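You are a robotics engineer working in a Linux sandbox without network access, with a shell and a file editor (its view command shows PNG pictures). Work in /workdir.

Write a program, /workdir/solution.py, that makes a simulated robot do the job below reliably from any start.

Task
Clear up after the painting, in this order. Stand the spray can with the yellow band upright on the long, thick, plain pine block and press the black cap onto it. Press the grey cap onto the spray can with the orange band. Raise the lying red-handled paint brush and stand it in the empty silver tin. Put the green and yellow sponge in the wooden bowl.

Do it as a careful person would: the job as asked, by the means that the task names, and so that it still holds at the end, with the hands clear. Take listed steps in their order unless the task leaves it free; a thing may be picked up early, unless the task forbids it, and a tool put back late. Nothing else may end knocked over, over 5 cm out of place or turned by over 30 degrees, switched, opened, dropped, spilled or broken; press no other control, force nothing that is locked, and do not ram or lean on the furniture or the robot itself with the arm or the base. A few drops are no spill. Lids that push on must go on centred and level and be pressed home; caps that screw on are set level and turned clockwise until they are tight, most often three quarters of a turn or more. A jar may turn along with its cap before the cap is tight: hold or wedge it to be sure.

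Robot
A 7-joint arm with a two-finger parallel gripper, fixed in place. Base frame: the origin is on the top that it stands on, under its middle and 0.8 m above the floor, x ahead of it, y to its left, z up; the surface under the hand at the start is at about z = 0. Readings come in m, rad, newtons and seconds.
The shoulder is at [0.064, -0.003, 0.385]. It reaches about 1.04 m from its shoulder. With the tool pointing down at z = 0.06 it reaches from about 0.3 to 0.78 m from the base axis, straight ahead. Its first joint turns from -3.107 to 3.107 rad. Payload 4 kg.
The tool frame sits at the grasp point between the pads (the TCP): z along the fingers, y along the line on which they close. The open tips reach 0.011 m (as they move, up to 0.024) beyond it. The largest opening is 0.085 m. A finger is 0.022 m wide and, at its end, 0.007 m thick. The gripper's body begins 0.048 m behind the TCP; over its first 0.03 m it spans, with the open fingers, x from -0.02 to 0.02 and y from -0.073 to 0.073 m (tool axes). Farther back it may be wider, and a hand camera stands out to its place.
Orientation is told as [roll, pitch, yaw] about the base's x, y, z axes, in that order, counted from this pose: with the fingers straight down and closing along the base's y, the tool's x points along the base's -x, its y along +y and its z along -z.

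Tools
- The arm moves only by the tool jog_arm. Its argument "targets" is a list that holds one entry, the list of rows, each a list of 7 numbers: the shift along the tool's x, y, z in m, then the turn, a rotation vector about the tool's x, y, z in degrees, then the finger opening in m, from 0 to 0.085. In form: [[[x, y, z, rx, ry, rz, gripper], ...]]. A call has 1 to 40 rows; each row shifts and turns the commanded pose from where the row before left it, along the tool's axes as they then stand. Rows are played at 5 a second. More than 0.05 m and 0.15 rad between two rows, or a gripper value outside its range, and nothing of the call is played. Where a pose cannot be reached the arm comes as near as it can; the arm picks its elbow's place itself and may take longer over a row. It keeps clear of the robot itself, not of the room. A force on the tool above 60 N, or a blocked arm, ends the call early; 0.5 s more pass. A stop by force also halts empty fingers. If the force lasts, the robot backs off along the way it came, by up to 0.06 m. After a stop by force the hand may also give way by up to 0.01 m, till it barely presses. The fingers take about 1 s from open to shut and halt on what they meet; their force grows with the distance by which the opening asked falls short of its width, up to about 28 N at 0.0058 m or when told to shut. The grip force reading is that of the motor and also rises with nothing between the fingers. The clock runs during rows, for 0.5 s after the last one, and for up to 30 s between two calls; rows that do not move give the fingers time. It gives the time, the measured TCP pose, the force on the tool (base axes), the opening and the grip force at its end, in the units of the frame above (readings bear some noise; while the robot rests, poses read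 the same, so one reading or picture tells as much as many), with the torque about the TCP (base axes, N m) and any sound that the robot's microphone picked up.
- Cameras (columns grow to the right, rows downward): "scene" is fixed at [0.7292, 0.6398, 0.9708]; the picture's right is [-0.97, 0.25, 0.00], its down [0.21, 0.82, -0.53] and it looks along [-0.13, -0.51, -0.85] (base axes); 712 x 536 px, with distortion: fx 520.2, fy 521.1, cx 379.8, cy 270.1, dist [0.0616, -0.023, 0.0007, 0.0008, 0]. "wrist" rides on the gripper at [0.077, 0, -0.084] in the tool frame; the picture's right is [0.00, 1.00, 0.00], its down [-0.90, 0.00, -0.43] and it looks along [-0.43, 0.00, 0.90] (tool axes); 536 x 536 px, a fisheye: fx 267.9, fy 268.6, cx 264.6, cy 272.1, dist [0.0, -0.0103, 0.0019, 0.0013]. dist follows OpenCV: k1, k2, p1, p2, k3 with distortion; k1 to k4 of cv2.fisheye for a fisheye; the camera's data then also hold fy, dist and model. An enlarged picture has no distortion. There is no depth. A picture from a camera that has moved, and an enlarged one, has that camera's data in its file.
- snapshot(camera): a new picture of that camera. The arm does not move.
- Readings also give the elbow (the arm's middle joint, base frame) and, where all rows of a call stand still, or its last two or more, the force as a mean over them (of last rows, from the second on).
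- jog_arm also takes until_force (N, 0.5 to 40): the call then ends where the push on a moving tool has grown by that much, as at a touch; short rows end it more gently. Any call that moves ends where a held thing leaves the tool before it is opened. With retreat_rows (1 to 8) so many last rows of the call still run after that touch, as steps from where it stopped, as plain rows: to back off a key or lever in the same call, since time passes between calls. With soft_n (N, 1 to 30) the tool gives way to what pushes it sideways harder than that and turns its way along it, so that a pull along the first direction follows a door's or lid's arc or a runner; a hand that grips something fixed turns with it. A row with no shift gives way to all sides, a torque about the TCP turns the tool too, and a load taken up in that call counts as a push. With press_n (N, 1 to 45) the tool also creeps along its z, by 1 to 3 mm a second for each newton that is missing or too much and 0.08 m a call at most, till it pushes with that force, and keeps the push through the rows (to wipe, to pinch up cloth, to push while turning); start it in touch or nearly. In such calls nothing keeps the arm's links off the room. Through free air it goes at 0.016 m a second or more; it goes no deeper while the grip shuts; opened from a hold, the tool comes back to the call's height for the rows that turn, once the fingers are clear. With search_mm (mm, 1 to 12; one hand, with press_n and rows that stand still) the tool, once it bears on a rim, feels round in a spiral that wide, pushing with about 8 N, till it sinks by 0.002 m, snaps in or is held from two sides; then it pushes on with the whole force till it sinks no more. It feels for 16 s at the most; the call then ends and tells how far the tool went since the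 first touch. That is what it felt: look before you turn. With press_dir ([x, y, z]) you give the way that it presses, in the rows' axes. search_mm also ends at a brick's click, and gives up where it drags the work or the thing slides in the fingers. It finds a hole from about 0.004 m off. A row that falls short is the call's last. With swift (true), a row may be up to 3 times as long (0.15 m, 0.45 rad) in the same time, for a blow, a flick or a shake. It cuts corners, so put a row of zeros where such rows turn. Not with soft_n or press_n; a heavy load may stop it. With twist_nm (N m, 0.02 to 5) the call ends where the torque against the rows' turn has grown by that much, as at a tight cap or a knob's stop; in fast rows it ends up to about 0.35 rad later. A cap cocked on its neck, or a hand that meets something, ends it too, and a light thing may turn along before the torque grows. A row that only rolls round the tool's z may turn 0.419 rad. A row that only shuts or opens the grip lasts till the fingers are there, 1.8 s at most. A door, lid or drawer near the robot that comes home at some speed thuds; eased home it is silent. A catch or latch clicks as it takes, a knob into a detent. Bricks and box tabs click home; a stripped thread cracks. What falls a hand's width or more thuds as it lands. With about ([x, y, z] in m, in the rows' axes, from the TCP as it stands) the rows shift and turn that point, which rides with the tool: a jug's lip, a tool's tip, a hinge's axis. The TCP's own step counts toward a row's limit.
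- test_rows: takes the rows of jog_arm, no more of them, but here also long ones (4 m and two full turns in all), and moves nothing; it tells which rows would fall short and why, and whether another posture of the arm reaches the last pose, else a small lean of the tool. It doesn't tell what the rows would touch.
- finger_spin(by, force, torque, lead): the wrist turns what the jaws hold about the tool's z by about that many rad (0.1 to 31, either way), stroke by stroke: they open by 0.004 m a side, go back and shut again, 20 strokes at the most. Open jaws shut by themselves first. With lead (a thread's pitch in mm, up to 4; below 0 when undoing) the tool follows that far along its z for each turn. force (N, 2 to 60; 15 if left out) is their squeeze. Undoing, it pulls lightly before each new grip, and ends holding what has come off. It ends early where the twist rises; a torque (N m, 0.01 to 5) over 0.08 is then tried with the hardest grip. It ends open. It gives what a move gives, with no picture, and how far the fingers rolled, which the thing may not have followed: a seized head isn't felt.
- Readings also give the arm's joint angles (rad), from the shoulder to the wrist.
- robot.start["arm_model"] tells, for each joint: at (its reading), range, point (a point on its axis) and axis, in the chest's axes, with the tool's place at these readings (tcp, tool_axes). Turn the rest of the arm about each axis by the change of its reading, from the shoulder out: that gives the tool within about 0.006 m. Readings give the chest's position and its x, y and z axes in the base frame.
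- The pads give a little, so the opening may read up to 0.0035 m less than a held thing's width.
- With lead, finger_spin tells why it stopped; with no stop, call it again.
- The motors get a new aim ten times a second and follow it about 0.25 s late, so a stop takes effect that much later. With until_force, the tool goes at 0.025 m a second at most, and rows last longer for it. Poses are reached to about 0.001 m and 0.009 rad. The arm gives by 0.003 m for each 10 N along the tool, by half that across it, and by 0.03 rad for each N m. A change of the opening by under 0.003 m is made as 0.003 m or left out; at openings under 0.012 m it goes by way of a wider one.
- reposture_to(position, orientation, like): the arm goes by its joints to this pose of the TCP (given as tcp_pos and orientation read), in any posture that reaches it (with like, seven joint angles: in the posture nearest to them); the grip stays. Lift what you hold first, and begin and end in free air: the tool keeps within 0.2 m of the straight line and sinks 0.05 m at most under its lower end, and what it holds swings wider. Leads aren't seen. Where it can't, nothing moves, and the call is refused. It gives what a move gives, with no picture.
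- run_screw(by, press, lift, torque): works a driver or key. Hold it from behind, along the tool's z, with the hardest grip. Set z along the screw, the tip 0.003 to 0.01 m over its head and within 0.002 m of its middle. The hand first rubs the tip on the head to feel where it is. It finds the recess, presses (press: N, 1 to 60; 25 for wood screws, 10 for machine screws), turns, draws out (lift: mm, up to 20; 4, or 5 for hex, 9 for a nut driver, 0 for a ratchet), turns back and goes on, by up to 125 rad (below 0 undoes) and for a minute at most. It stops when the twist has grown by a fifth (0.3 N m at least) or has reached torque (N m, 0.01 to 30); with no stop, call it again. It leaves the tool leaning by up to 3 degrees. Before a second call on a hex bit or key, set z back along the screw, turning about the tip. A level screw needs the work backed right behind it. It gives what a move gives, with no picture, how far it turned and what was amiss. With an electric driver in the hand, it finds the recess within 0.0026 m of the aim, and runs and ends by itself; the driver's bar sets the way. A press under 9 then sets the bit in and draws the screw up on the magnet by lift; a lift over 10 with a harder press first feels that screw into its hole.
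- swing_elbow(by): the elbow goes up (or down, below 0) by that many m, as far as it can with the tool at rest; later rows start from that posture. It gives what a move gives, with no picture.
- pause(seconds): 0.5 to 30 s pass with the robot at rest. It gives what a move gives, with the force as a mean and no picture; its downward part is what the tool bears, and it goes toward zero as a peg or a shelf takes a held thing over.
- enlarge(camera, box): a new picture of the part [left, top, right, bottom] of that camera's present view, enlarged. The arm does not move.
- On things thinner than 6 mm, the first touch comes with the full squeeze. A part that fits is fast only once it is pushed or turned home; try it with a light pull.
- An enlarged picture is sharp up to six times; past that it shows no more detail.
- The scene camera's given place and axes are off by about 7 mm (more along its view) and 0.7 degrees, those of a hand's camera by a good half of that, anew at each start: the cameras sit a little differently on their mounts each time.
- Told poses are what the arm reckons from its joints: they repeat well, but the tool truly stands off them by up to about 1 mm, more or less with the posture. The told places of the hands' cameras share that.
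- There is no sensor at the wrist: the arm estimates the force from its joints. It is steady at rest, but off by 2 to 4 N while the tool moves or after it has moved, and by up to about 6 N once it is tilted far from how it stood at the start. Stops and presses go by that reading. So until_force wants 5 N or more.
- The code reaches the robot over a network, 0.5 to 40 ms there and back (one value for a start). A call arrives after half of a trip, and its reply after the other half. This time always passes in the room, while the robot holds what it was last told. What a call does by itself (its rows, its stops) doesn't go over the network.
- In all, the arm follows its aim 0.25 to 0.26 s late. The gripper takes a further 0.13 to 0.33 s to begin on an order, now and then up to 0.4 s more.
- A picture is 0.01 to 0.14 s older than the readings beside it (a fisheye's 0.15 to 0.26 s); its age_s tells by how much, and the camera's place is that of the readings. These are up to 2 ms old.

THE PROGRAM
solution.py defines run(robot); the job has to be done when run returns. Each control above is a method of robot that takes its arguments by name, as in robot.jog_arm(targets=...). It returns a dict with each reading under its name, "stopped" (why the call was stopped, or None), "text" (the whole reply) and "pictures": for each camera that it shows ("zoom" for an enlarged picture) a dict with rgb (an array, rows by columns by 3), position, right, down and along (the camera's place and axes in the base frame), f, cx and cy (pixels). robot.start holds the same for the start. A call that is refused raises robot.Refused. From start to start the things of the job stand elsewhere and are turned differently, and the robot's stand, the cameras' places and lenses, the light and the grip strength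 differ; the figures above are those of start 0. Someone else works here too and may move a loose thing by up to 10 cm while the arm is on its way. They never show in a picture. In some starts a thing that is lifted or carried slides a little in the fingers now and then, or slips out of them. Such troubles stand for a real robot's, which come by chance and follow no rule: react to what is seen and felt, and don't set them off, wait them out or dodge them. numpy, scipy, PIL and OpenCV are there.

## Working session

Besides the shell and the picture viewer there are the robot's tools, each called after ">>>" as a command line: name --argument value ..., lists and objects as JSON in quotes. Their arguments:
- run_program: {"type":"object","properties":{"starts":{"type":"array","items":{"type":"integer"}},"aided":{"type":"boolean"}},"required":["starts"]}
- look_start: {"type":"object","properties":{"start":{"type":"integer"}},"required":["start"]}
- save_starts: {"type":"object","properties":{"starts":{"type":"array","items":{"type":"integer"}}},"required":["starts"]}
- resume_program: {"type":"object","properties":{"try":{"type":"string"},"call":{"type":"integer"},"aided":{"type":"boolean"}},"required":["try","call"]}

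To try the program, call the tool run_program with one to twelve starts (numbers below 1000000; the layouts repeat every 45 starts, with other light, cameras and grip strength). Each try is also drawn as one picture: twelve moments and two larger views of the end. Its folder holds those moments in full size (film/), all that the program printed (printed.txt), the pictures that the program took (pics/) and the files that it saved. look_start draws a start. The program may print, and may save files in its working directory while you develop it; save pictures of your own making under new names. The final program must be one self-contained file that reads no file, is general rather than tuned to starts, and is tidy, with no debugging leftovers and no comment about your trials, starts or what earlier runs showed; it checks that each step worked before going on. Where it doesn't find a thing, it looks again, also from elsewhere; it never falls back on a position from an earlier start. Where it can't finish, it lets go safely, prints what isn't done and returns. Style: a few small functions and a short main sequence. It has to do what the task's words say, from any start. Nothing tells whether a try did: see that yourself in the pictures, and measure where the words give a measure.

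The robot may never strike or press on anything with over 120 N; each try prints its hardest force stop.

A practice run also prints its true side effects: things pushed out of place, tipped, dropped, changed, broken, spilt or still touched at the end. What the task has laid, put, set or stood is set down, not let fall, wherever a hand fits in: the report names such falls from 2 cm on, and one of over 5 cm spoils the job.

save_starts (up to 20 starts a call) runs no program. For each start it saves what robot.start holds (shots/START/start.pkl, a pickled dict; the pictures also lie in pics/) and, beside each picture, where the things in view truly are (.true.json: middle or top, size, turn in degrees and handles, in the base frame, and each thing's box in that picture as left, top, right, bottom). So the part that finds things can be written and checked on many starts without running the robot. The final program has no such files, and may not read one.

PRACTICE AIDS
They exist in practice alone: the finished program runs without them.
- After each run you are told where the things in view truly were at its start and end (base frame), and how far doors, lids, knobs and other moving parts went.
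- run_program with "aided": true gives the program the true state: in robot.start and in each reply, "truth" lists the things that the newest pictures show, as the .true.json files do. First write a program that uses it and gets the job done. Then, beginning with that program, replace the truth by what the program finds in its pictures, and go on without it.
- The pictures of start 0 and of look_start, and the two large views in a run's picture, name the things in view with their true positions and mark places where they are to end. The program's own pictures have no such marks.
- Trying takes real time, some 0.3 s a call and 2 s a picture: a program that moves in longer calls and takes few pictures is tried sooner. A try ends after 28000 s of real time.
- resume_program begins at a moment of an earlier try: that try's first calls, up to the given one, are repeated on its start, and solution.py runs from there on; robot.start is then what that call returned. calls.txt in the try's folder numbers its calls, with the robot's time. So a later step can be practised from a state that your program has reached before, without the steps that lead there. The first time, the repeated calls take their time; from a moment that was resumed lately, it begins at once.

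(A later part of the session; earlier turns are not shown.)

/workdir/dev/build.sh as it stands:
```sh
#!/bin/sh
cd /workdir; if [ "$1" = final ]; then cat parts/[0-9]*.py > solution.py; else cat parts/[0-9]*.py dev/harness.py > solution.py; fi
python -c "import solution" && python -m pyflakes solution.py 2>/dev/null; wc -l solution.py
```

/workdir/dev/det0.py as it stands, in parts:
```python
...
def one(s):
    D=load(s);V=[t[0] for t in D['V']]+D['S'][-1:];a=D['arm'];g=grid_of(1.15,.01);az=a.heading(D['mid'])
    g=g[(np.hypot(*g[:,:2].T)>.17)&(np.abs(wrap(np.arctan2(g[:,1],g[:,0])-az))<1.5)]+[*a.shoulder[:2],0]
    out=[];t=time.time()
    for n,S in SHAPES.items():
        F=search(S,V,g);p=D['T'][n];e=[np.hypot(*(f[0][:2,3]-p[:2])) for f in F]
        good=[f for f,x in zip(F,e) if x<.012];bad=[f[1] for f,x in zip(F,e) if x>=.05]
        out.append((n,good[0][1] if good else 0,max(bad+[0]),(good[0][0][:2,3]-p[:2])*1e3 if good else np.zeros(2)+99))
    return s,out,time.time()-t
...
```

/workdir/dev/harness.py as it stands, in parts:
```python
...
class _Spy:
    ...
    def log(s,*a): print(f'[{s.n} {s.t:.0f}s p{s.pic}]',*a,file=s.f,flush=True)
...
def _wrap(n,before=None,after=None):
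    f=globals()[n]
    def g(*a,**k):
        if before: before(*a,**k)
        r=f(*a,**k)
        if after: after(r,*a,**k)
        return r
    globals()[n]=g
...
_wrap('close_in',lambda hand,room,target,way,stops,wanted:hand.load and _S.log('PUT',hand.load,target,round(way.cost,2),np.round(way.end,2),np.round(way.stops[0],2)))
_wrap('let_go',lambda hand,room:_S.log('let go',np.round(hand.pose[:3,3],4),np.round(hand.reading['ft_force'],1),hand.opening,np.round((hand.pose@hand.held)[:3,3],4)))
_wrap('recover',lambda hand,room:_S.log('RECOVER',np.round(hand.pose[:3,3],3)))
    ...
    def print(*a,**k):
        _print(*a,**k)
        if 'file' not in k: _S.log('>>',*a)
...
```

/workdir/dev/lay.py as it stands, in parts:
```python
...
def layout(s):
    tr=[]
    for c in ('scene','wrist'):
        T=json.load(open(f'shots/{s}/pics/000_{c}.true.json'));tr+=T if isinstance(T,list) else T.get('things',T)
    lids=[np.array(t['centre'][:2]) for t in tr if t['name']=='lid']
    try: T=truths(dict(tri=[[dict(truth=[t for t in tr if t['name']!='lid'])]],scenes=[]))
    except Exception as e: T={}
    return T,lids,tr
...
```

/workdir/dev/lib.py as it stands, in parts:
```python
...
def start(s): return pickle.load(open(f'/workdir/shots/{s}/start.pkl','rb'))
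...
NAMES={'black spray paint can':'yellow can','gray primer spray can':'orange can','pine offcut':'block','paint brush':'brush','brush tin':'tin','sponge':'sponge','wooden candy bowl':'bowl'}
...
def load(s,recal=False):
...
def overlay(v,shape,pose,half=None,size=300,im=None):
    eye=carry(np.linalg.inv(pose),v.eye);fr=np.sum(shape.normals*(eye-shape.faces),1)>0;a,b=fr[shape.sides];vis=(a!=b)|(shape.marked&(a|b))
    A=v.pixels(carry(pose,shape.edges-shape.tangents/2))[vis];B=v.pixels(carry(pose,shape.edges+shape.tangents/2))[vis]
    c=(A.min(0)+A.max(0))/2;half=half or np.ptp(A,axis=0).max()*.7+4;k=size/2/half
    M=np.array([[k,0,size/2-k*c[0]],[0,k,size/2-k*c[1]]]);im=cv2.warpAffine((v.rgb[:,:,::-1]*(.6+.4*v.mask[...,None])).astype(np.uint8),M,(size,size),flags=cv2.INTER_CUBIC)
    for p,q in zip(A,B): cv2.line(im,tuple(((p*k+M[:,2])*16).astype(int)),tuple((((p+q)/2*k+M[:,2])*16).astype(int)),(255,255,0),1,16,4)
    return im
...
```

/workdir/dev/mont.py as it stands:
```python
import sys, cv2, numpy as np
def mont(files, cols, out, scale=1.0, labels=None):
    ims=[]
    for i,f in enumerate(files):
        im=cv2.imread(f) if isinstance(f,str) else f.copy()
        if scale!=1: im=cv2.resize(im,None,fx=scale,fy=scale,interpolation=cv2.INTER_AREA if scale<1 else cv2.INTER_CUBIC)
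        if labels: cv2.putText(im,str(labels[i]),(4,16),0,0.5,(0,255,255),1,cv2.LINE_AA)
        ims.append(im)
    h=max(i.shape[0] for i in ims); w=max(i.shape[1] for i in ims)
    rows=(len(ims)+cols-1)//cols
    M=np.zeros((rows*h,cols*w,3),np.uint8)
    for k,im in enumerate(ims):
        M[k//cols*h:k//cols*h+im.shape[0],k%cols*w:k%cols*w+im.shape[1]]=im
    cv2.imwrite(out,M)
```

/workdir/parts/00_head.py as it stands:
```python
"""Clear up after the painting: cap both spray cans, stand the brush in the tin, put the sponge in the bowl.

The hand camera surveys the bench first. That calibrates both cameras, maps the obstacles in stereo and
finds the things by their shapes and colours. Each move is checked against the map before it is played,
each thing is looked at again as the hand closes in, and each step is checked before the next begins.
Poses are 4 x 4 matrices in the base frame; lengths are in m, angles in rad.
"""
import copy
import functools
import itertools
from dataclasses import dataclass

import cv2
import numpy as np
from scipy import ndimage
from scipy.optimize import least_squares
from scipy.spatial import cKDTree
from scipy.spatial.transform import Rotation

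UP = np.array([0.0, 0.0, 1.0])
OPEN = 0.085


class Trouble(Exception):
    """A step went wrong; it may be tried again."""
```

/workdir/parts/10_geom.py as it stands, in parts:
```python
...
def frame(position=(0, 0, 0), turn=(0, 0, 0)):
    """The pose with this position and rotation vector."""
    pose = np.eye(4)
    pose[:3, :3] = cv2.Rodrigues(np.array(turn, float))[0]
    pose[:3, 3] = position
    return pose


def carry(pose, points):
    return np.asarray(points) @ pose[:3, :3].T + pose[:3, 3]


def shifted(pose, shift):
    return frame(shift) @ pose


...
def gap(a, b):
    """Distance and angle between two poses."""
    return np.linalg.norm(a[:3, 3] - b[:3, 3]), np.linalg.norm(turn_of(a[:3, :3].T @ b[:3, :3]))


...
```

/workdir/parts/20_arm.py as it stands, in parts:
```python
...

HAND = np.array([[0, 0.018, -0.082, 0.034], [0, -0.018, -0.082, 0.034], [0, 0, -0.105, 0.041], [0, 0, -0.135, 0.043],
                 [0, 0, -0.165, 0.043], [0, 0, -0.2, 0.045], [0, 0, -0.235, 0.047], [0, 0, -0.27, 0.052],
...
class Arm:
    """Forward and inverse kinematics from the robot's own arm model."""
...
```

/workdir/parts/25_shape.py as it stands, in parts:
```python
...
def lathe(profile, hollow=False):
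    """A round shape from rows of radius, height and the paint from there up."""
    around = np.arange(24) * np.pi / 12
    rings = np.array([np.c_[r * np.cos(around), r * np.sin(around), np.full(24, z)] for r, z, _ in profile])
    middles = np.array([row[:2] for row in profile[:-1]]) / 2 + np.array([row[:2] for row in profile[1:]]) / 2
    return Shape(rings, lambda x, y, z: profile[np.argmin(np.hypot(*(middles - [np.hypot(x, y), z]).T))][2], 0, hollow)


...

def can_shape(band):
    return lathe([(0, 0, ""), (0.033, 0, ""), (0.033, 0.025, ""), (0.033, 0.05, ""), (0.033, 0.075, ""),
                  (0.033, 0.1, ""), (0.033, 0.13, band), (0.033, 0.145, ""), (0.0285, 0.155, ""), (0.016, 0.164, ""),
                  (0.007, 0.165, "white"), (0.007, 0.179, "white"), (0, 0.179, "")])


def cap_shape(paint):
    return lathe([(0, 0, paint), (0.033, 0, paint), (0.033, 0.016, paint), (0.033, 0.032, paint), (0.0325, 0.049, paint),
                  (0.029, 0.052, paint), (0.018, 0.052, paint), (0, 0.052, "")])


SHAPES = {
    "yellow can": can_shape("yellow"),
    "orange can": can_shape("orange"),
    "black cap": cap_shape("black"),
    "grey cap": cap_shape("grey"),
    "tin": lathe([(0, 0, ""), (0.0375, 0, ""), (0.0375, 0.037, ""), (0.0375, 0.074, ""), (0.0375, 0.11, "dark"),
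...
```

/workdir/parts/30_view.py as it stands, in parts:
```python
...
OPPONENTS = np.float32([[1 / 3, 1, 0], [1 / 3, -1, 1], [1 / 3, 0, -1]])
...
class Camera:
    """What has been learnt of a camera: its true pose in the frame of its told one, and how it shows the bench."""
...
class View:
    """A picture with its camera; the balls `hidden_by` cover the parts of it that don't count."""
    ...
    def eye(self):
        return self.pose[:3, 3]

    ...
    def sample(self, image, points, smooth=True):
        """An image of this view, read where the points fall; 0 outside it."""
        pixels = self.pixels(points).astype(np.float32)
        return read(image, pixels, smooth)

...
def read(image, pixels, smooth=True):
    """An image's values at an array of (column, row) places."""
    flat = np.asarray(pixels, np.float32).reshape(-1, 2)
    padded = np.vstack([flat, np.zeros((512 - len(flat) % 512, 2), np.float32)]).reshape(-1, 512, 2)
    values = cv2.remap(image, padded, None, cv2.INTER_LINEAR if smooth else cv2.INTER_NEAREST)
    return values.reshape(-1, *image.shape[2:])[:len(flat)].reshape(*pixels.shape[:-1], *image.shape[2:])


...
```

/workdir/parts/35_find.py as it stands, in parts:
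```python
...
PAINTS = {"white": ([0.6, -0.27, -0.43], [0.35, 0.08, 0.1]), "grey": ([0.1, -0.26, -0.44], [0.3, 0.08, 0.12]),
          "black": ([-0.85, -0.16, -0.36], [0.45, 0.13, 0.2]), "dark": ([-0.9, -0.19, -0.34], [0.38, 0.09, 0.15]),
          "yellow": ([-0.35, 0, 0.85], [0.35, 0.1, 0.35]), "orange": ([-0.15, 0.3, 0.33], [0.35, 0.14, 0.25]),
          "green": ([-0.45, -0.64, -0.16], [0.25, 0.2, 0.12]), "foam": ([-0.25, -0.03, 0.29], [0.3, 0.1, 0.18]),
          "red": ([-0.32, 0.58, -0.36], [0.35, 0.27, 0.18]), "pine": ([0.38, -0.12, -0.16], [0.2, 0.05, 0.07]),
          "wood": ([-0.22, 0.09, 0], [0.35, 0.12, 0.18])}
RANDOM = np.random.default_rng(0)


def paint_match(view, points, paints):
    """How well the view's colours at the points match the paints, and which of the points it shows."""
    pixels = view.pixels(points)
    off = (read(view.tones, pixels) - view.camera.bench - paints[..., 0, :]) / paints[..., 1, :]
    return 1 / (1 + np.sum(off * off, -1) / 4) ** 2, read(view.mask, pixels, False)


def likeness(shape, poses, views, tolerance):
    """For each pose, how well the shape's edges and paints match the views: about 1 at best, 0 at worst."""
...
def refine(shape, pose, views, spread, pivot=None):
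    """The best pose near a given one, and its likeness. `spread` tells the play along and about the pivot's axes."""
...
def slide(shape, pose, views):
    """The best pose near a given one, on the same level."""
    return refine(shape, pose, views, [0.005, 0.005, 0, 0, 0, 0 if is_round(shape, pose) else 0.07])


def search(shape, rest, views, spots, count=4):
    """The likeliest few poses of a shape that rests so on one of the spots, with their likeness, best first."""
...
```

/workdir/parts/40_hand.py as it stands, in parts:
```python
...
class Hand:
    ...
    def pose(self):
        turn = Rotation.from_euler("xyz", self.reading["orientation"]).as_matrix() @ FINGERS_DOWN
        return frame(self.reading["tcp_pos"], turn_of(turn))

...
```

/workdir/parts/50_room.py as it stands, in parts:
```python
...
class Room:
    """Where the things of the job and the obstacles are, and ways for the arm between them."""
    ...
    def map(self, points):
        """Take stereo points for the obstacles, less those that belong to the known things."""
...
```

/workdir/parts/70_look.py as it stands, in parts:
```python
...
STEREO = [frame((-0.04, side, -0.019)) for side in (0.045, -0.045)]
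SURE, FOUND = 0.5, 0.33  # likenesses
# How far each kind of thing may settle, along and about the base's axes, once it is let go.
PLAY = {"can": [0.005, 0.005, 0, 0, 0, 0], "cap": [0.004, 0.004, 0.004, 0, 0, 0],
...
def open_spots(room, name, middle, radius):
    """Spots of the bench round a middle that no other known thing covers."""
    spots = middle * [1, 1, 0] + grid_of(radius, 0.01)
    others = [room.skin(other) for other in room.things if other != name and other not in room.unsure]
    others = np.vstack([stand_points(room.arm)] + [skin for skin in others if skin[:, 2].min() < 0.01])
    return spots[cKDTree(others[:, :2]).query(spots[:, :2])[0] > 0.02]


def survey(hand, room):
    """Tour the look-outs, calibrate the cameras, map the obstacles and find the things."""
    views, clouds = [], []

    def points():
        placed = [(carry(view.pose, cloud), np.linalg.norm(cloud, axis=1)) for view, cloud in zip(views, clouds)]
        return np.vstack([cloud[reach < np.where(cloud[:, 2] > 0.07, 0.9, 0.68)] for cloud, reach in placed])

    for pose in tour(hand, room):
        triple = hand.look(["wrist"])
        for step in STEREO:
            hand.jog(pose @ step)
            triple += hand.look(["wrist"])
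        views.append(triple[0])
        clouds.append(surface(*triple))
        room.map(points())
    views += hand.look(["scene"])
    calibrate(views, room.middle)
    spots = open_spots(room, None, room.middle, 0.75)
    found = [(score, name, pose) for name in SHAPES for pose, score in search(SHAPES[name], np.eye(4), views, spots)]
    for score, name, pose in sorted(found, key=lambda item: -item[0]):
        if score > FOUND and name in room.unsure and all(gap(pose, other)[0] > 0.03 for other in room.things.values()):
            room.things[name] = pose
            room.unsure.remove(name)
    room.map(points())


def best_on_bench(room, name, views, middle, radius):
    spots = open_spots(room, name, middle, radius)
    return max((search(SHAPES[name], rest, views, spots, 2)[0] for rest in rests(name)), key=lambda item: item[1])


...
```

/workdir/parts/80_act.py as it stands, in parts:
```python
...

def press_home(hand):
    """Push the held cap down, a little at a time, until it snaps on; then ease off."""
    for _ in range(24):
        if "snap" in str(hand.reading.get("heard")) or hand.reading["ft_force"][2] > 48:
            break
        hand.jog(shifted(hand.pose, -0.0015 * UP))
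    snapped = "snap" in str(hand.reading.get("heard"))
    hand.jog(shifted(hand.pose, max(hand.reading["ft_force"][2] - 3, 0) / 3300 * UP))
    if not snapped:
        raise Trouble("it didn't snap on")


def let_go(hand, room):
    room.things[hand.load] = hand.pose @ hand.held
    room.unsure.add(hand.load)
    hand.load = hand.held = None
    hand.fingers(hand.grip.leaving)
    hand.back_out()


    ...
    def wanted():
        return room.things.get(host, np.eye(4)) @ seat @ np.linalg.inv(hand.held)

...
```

View /workdir/runs/018_start0/film.png

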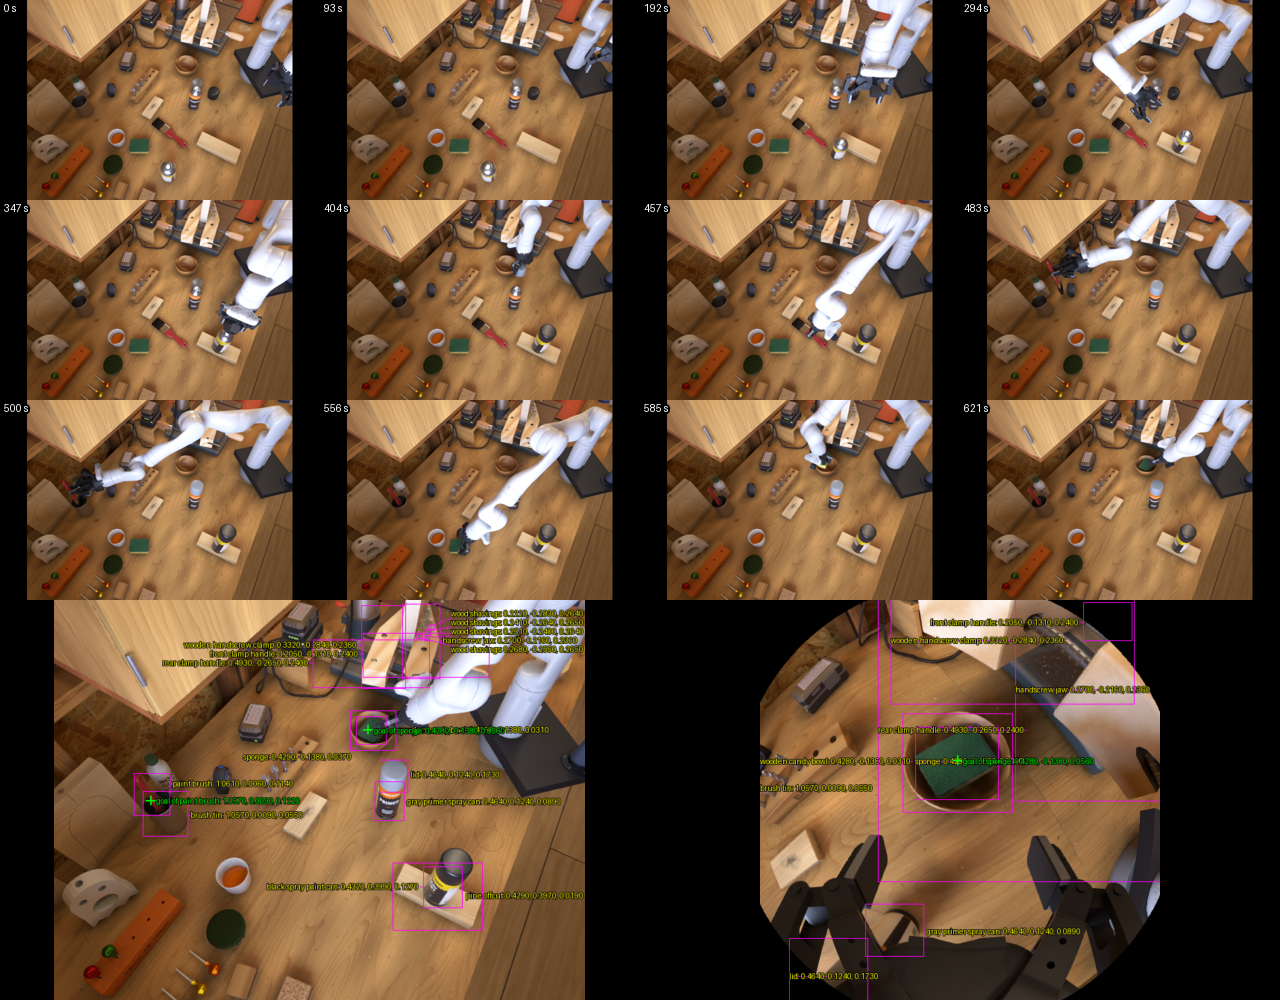

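```bash
cd /workdir && cat >> dev/lib.py <<'E'
def unpack(d):
    v=View.__new__(View);v.rgb=cv2.imdecode(d['rgb'],1);v.mask=cv2.imdecode(d['mask'],0);v.camera=Camera(d['fix'],d['bench']);v.fields={}
    for k in('told','focal','centre','fisheye','dist'): setattr(v,k,d[k])
    v.tones=np.log(v.rgb.astype(np.float32)+12)@OPPONENTS;return v
def looks(run):
    out=[]
    with open(f'/workdir/runs/{run}/looks.pkl','rb') as f:
        while True:
            try: out.append(pickle.load(f))
            except EOFError: return out
def true_of(L,name=None):
    name=name or L['name'];c=carry(L['pose'],SHAPES[name].height/2*UP)
    T=[t for t in L['truth'] if NAMES.get(t['name'])==name or (t['name']=='lid' and 'cap' in name)]
    return min(T,key=lambda t:np.linalg.norm(c-t['centre'])) if T else None
E
cat > dev/ov1.py <<'E'
from lib import *
run=sys.argv[1];ns=[int(x) for x in sys.argv[2:]];ims=[]
for L in looks(run):
    if L['n'] in ns and L['name']:
        S=SHAPES[L['name']];t=true_of(L);p=L['pose'].copy()
        if t: p=shifted(p,t['centre']-carry(p,S.height/2*UP))
        for d in L['views']: ims.append(overlay(unpack(d),S,p,size=400))
mont(ims,4,'view/a.png')
E
python dev/ov1.py 018_start0 92 108 120 191 271
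```

```text
(no output)
```

View /workdir/view/a.png

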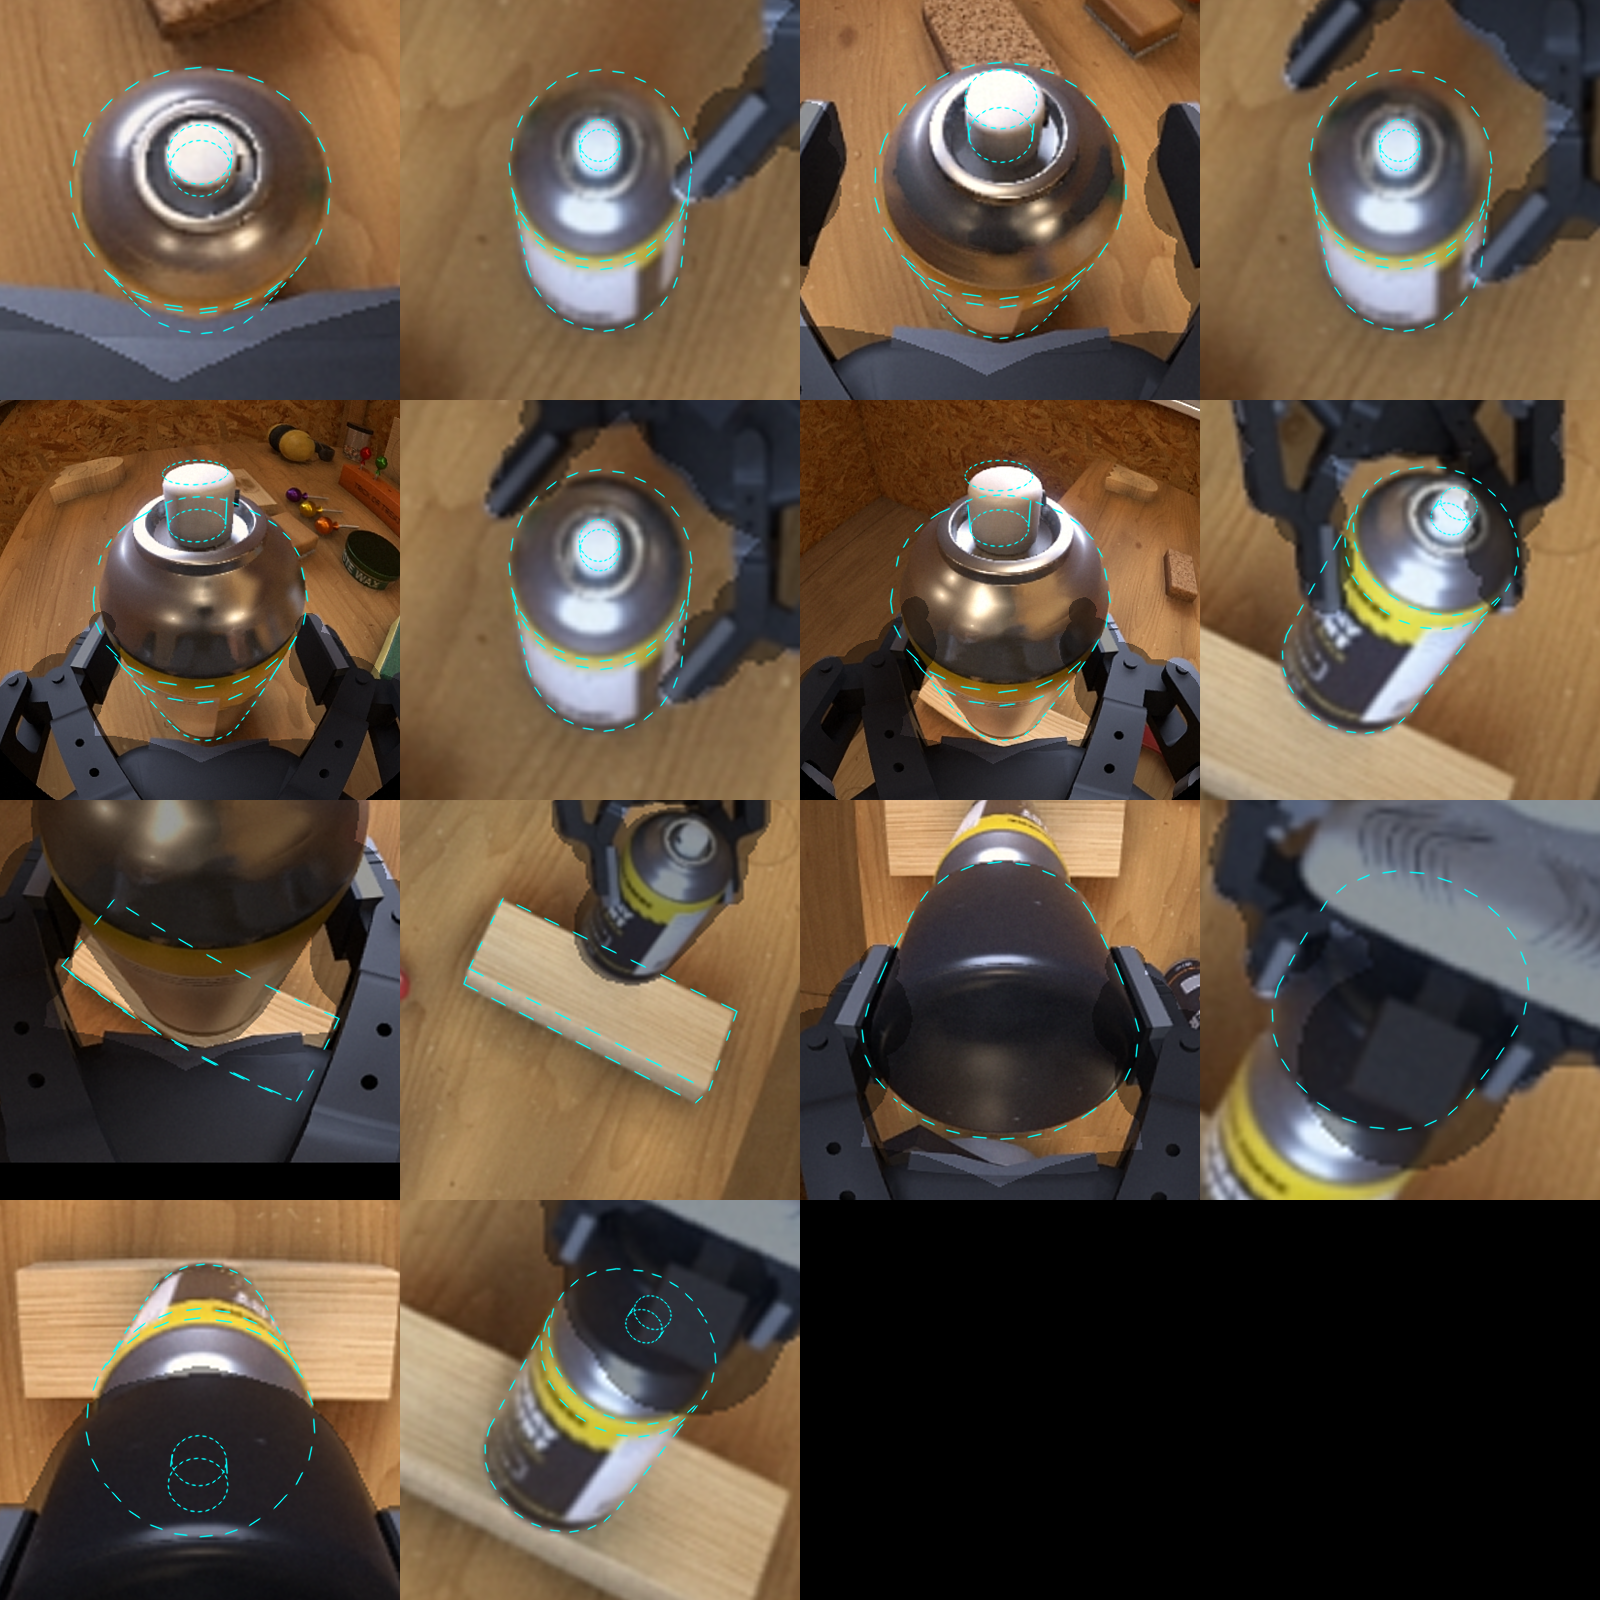

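```bash
cd /workdir && cat > dev/fitcan.py <<'E'
from lib import *
cv2.setNumThreads(2)
def mk(p,band):
    R,lo,hi,r1,z1,r2,z2,rr,zr,ri,rn,zn,zb=p
    return lathe([(0,0,""),(R,0,""),(R,.03,""),(R,.06,""),(R,.09,""),(R,lo,band),(R,hi,""),(r1,z1,""),(r2,z2,""),(rr,zr-.003,""),(rr,zr,"rim"),(ri,zr,""),(rn,zb,""),(rn,zn,"white"),(0,zn,"")])
PAINTS['rim']=([0.45,-0.2,-0.35],[0.6,0.12,0.16])
data=[]
for run in sys.argv[1:]:
    for L in looks(run):
        if L['what'] in('thing','again') and L['name'].endswith('can') and true_of(L):
            t=true_of(L);V=[unpack(d) for d in L['views']];pose=frame(np.array(t['centre'])-[0,0,.0895]);pose[2,3]=0 if pose[2,3]<.02 else .038
            if L['opening']>.08: data.append([L['name'].split()[0],V,pose,pose.copy()])
data=data[::max(1,len(data)//24)];print(len(data))
def total(p):
    S={b:mk(p,b) for b in('yellow','orange')};return np.mean([likeness(S[b],P[None],V,.001)[0] for b,V,P,_ in data])
p=np.array([.0328,.126,.14,.0295,.15,.0225,.158,.0158,.1655,.013,.0072,.178,.163])
print('old',np.mean([slide(SHAPES[b+' can'],P,V)[1] for b,V,P,_ in data]))
for it in range(3):
    S={b:mk(p,b) for b in('yellow','orange')}
    for d in data: d[2]=refine(S[d[0]],d[2],d[1],[.0015,.0015,0,0,0,0])[0]
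    best=total(p);E=np.array([(d[2]-d[3])[:2,3] for d in data])*1e3;print(it,best,E.mean(0),E.std(0))
    for step in (.002,.001,.0005)[it:]:
        for k in range(len(p)):
            for sg in (1,-1):
                q=p.copy();q[k]+=sg*step;v=total(q)
                if v>best+2e-4 and abs(q[0]-.033)<.0008: p,best=q,v;break
    print(np.round(p,4).tolist(),best)
ims=[overlay(d[1][0],mk(p,d[0]),d[2],size=400) for d in data[:8]];mont(ims,4,'view/a.png')
E
time python dev/fitcan.py 018_start0
```

```text
15
old 0.45798612502010144
0 0.4835527098059026 [1.351 0.276] [0.736 0.529]
[0.0323, 0.1295, 0.1365, 0.0295, 0.1505, 0.0205, 0.158, 0.0158, 0.166, 0.013, 0.0082, 0.177, 0.165] 0.5230707535969236
1 0.529836752477078 [1.126 0.057] [0.424 0.507]
[0.0323, 0.131, 0.135, 0.03, 0.15, 0.0215, 0.158, 0.0158, 0.1665, 0.013, 0.0082, 0.177, 0.164] 0.545464419416026
2 0.5482257108671824 [ 0.982 -0.061] [0.389 0.511]
[0.0323, 0.1315, 0.1345, 0.03, 0.15, 0.0215, 0.158, 0.0158, 0.1665, 0.013, 0.0082, 0.177, 0.164] 0.5531203869572487
real	0m8.411s
user	0m7.954s
sys	0m0.672s
```

View /workdir/view/a.png

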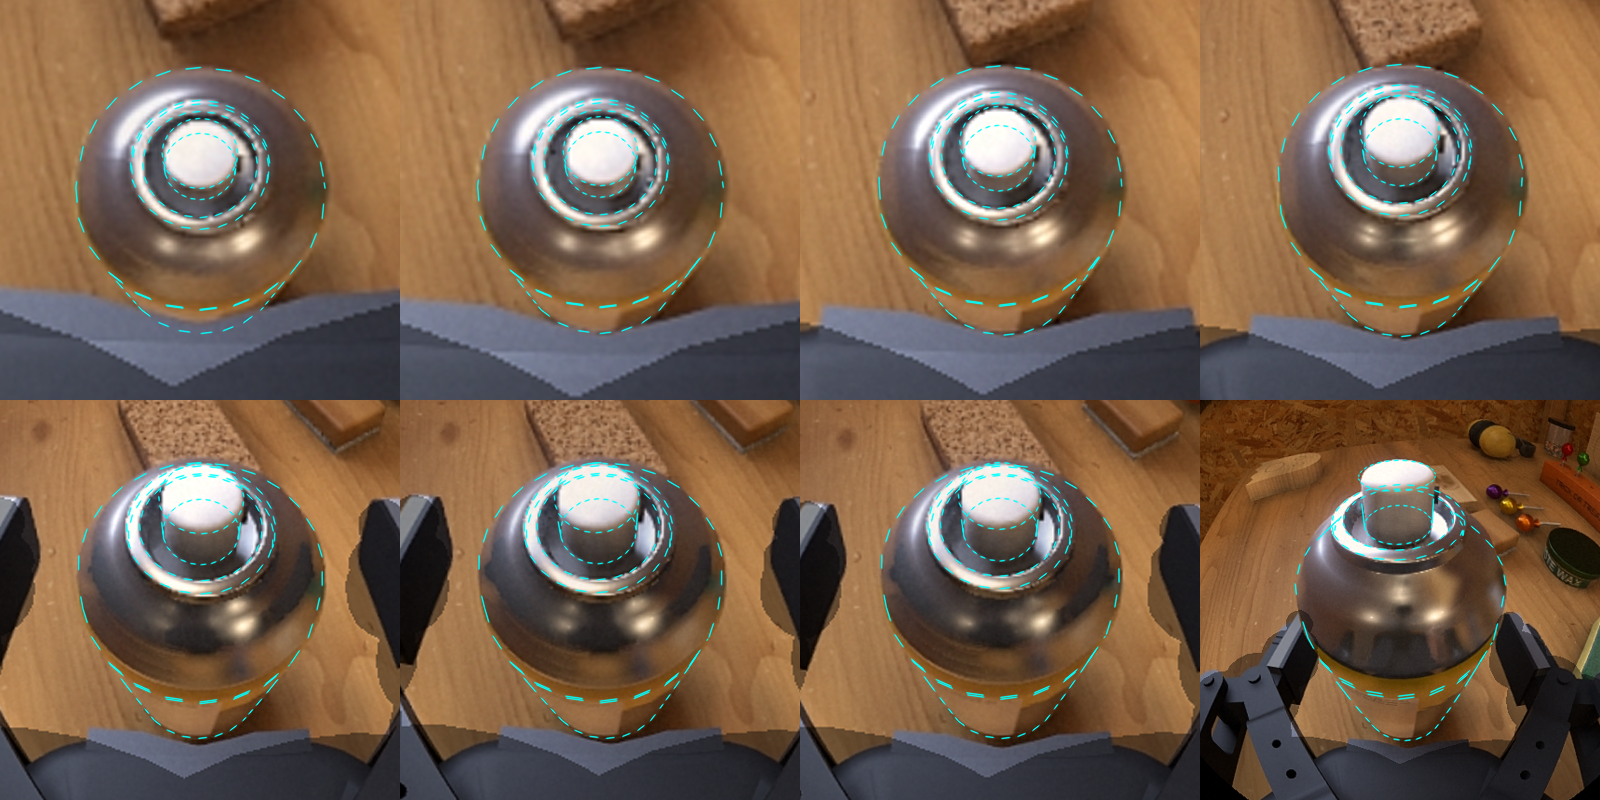

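```bash
cd /workdir && cat > dev/band.py <<'E'
from lib import *
Z=np.arange(0.1,0.16,0.002);A=np.linspace(-.9,.9,15);out={}
for s in (1,2,10,18,41):
    D=load(s)
    for n in('yellow can','orange can'):
        c=np.r_[D['T'][n][:2],0]
        for v in [t[0] for t in D['V']]:
            d=v.eye-c
            if np.hypot(*d[:2])<.2 or np.linalg.norm(d)>.55: continue
            a=np.arctan2(d[1],d[0])+A;P=c+np.dstack([.0328*np.cos(a)+0*Z[:,None],.0328*np.sin(a)+0*Z[:,None],Z[:,None]+0*a])
            m,sh=paint_match(v,P,np.array(PAINTS[n.split()[0]]))
            if sh.all(): out.setdefault(n,[]).append((v.sample(v.tones,P)-v.camera.bench))
for n,T in out.items():
    T=np.concatenate(T,1);print(n,T.shape)
    for z,m,s in zip(Z,np.median(T,1),T.std(1)): 
        if .112<z<.15: print(f' {z:.3f}',m.round(2),s.round(2))
E
python dev/band.py
```

```text
yellow can (30, 105, 3)
 0.112 [-0.12 -0.05 -0.15] [0.48 0.07 0.31]
 0.114 [-0.1  -0.05 -0.15] [0.39 0.07 0.36]
 0.116 [-0.09 -0.05 -0.15] [0.32 0.07 0.41]
 0.118 [-0.09 -0.05 -0.16] [0.28 0.07 0.45]
 0.120 [-0.1  -0.05 -0.15] [0.27 0.07 0.49]
 0.122 [-0.11 -0.05 -0.15] [0.27 0.07 0.52]
 0.124 [-0.14 -0.04 -0.14] [0.28 0.07 0.53]
 0.126 [-0.18 -0.04 -0.13] [0.32 0.07 0.55]
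 0.128 [-0.2  -0.03 -0.09] [0.36 0.07 0.56]
 0.130 [-0.2  -0.02 -0.01] [0.35 0.07 0.52]
 0.132 [-0.25  0.02  0.2 ] [0.28 0.05 0.44]
 0.134 [-0.38  0.05  0.57] [0.21 0.04 0.35]
 0.136 [-0.51  0.06  0.87] [0.17 0.04 0.31]
 0.138 [-0.54  0.07  1.06] [0.15 0.04 0.28]
 0.140 [-0.53  0.07  1.09] [0.14 0.03 0.24]
 0.142 [-0.5   0.06  1.07] [0.13 0.03 0.2 ]
 0.144 [-0.43  0.04  0.86] [0.12 0.03 0.17]
 0.146 [-0.38  0.04  0.6 ] [0.13 0.03 0.13]
 0.148 [-0.36  0.03  0.32] [0.14 0.03 0.13]
orange can (30, 15, 3)
 0.112 [-0.78  0.15  0.02] [0.24 0.05 0.11]
 0.114 [-0.74  0.19  0.08] [0.22 0.06 0.1 ]
 0.116 [-0.65  0.22  0.1 ] [0.19 0.06 0.09]
 0.118 [-0.58  0.24  0.11] [0.17 0.07 0.09]
 0.120 [-0.53  0.27  0.14] [0.17 0.07 0.1 ]
 0.122 [-0.47  0.28  0.15] [0.17 0.08 0.11]
 0.124 [-0.41  0.27  0.13] [0.18 0.08 0.12]
 0.126 [-0.37  0.24  0.06] [0.18 0.08 0.12]
 0.128 [-0.28  0.2  -0.02] [0.19 0.08 0.14]
 0.130 [-0.21  0.17 -0.05] [0.2  0.09 0.15]
 0.132 [-0.18  0.15 -0.07] [0.2  0.1  0.16]
 0.134 [-0.2   0.16 -0.06] [0.21 0.1  0.17]
 0.136 [-0.28  0.2  -0.  ] [0.2  0.09 0.16]
 0.138 [-0.38  0.26  0.09] [0.2  0.09 0.14]
 0.140 [-0.44  0.29  0.23] [0.2  0.09 0.13]
 0.142 [-0.45  0.32  0.28] [0.2  0.09 0.12]
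 0.144 [-0.46  0.33  0.3 ] [0.19 0.08 0.11]
 0.146 [-0.47  0.3   0.22] [0.17 0.07 0.09]
 0.148 [-0.47  0.28  0.15] [0.16 0.05 0.06]
```

```bash
cd /workdir && sed -i 's/p=np.array(\[.0328,.126,.14,.0295,.15,.0225,.158,.0158,.1655,.013,.0072,.178,.163\])/p=np.array([.0326,.133,.144,.028,.152,.0215,.158,.0158,.1665,.013,.008,.1775,.164])/; s/for k in range(len(p)):/for k in [0]+list(range(3,len(p))):/' dev/fitcan.py && python dev/fitcan.py 018_start0
```

```text
15
old 0.45798612502010144
0 0.5200122764953458 [ 1.008 -0.05 ] [0.543 0.424]
[0.0326, 0.133, 0.144, 0.0285, 0.152, 0.0215, 0.158, 0.0158, 0.1665, 0.013, 0.008, 0.177, 0.164] 0.5206090802811467
1 0.5206652845294752 [1.131 0.045] [0.527 0.396]
[0.0326, 0.133, 0.144, 0.0285, 0.152, 0.0215, 0.158, 0.0158, 0.1665, 0.013, 0.008, 0.177, 0.163] 0.5211282995979432
2 0.5210799142088522 [1.134 0.037] [0.496 0.39 ]
[0.0326, 0.133, 0.144, 0.0285, 0.152, 0.0215, 0.158, 0.0158, 0.1665, 0.013, 0.008, 0.177, 0.163] 0.5210799142088522
```

```bash
cd /workdir && python - <<'E'
p='parts/25_shape.py';s=open(p).read()
a=s.index("def can_shape");b=s.index("def cap_shape")
s=s[:a]+'''def can_shape(band):
    return lathe([(0, 0, ""), *[(0.0327, z, "") for z in (0, 0.033, 0.066, 0.1)], (0.0327, 0.133, band),
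                  (0.0327, 0.1445, ""), (0.0285, 0.152, ""), (0.0215, 0.158, ""), (0.0158, 0.1635, ""),
                  (0.0158, 0.1665, "steel"), (0.013, 0.1665, ""), (0.008, 0.1635, ""), (0.008, 0.1775, "white"),
                  (0, 0.1775, "")])


'''+s[b:]
open(p,'w').write(s)
p='parts/35_find.py';s=open(p).read()
s=s.replace('''"wood": ([-0.22, 0.09, 0], [0.35, 0.12, 0.18])}''','''"wood": ([-0.22, 0.09, 0], [0.35, 0.12, 0.18]), "steel": ([0.45, -0.2, -0.35], [0.6, 0.12, 0.16])}''')
open(p,'w').write(s)
p='parts/20_arm.py';s=open(p).read()
s=s.replace("HAND = np.array([[0, 0.018, -0.082, 0.034],","HAND = np.array([*[[0.007, y, -0.06, 0.014] for y in (-0.014, 0, 0.014)],\n                 [0, 0.018, -0.082, 0.034],")
open(p,'w').write(s)
p='parts/80_act.py';s=open(p).read()
s=s.replace('''def let_go(hand, room):
    room.things[hand.load] = hand.pose @ hand.held
''','''def let_go(hand, room, pose):
    """Open the fingers on a thing that should now be at this pose, and back away."""
    room.things[hand.load] = pose
''').replace('''        press_home(hand)
    let_go(hand, room)''','''        press_home(hand)
    let_go(hand, room, wanted() @ hand.held)''').replace('''                let_go(hand, room)
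''','''                let_go(hand, room, frame(hand.pose[:3, 3] * [1, 1, 0]))
''')
open(p,'w').write(s)
p='dev/harness.py';s=open(p).read()
s=s.replace("_wrap('let_go',lambda hand,room:","_wrap('let_go',lambda hand,room,pose:")
open(p,'w').write(s)
E
sed -i 's/search(S,V,g)/search(S,np.eye(4),V,g)/; s/for n,S in SHAPES.items():/for n,S in list(SHAPES.items())[:2]:/' dev/det0.py; python dev/det0.py; dev/build.sh
```

```text
yellow can | orange can | black cap | grey cap | tin | bowl | block | sponge | brush
 1  16s 0.54/0.48  0.6, 1.6 | 0.56/0.42  0.9, 0.1
 2  19s 0.54/0.47  1.0, 2.0 | 0.57/0.43  0.3,-0.6
 0  17s 0.53/0.50  1.3, 1.0 | 0.56/0.42  1.0,-1.3
10  22s 0.57/0.40  0.9, 2.2 | 0.51/0.42  0.1, 1.0
13  16s 0.50/0.45  0.3,-1.3 | 0.51/0.45 -0.4,-1.2
18  21s 0.55/0.50  1.3, 0.6 | 0.59/0.44  0.9,-0.8
22  18s 0.54/0.43 -2.4, 0.3 | 0.52/0.43 -2.0, 0.8
41  12s 0.57/0.45 -1.4, 1.6 | 0.54/0.44 -1.0, 0.9
44  19s 0.57/0.48  2.1, 0.9 | 0.55/0.45  1.4,-0.1
1299 solution.py
```

```bash
cd /workdir && python - <<'E'
p='parts/70_look.py';s=open(p).read()
a=s.index("    spots = open_spots(room, None");b=s.index("def best_on_bench")
s=s[:a]+'''    room.things = find_all(views, open_spots(room, None, room.middle, 0.75))
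    room.unsure -= set(room.things)
    room.map(points())


'''+s[b:]
open(p,'w').write(s)
p='parts/35_find.py';s=open(p).read()
s=s.replace("RANDOM = np.random.default_rng(0)\n","SURE, FOUND = 0.5, 0.33  # likenesses that leave no doubt, and that will do\nRANDOM = np.random.default_rng(0)\n")
s+='''

def find_all(views, spots):
    """The poses of the things that can be found, shared out so that no two take the same place."""
    found = [(name, *item) for name, shape in SHAPES.items() for item in search(shape, np.eye(4), views, spots)]
    scores, poses = np.zeros((len(SHAPES), len(found))), {}
    for name, pose, score in found:
        cell = list(SHAPES).index(name), next(k for k, other in enumerate(found) if gap(pose, other[1])[0] < 0.03)
        if score > scores[cell]:
            scores[cell], poses[cell] = score, pose
    cells = zip(*linear_sum_assignment(scores, maximize=True))
    return {name: poses[cell] for name, cell in zip(SHAPES, cells) if scores[cell] > FOUND}
'''
open(p,'w').write(s)
p='parts/70_look.py';s=open(p).read()
s=s.replace("SURE, FOUND = 0.5, 0.33  # likenesses\n","")
open(p,'w').write(s)
p='parts/00_head.py';s=open(p).read()
s=s.replace("import least_squares","import least_squares, linear_sum_assignment")
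open(p,'w').write(s)
E
cat > dev/t3.py <<'E'
from lib import *
L=looks('018_start0')[0];V=[unpack(d) for d in L['views']];t=time.time()
R=Room(Arm(start(0)),start(0)['pictures']['scene']);print({k:v[:2,3] for k,v in find_all(V,open_spots(R,None,R.middle,.75)).items()},time.time()-t)
for s in range(45):
    from lay import layout
    R=Room(Arm(start(s)),start(s)['pictures']['scene']);print(round(max(np.linalg.norm(p[:2]-R.middle[:2]) for p in layout(s)[0].values()),2),end=' ')
E
python dev/t3.py; dev/build.sh
```

```text
{'yellow can': array([0.7  , 0.459]), 'orange can': array([0.466, 0.126]), 'black cap': array([0.334, 0.092]), 'grey cap': array([0.404, 0.008]), 'tin': array([1.059, 0.008]), 'bowl': array([ 0.428, -0.139]), 'block': array([0.431, 0.397]), 'sponge': array([0.805, 0.29 ]), 'brush': array([0.641, 0.259])} 29.8184175491333
0.48 0.52 0.49 0.58 0.44 0.41 0.53 0.48 0.46 0.51 0.41 0.45 0.4 0.52 0.4 0.52 0.45 0.4 0.49 0.57 0.52 0.52 0.37 0.44 0.5 0.46 0.52 0.53 0.42 0.5 0.46 0.53 0.46 0.49 0.51 0.43 0.43 0.44 0.43 0.47 0.49 0.51 0.49 0.56 0.54 1307 solution.py
```

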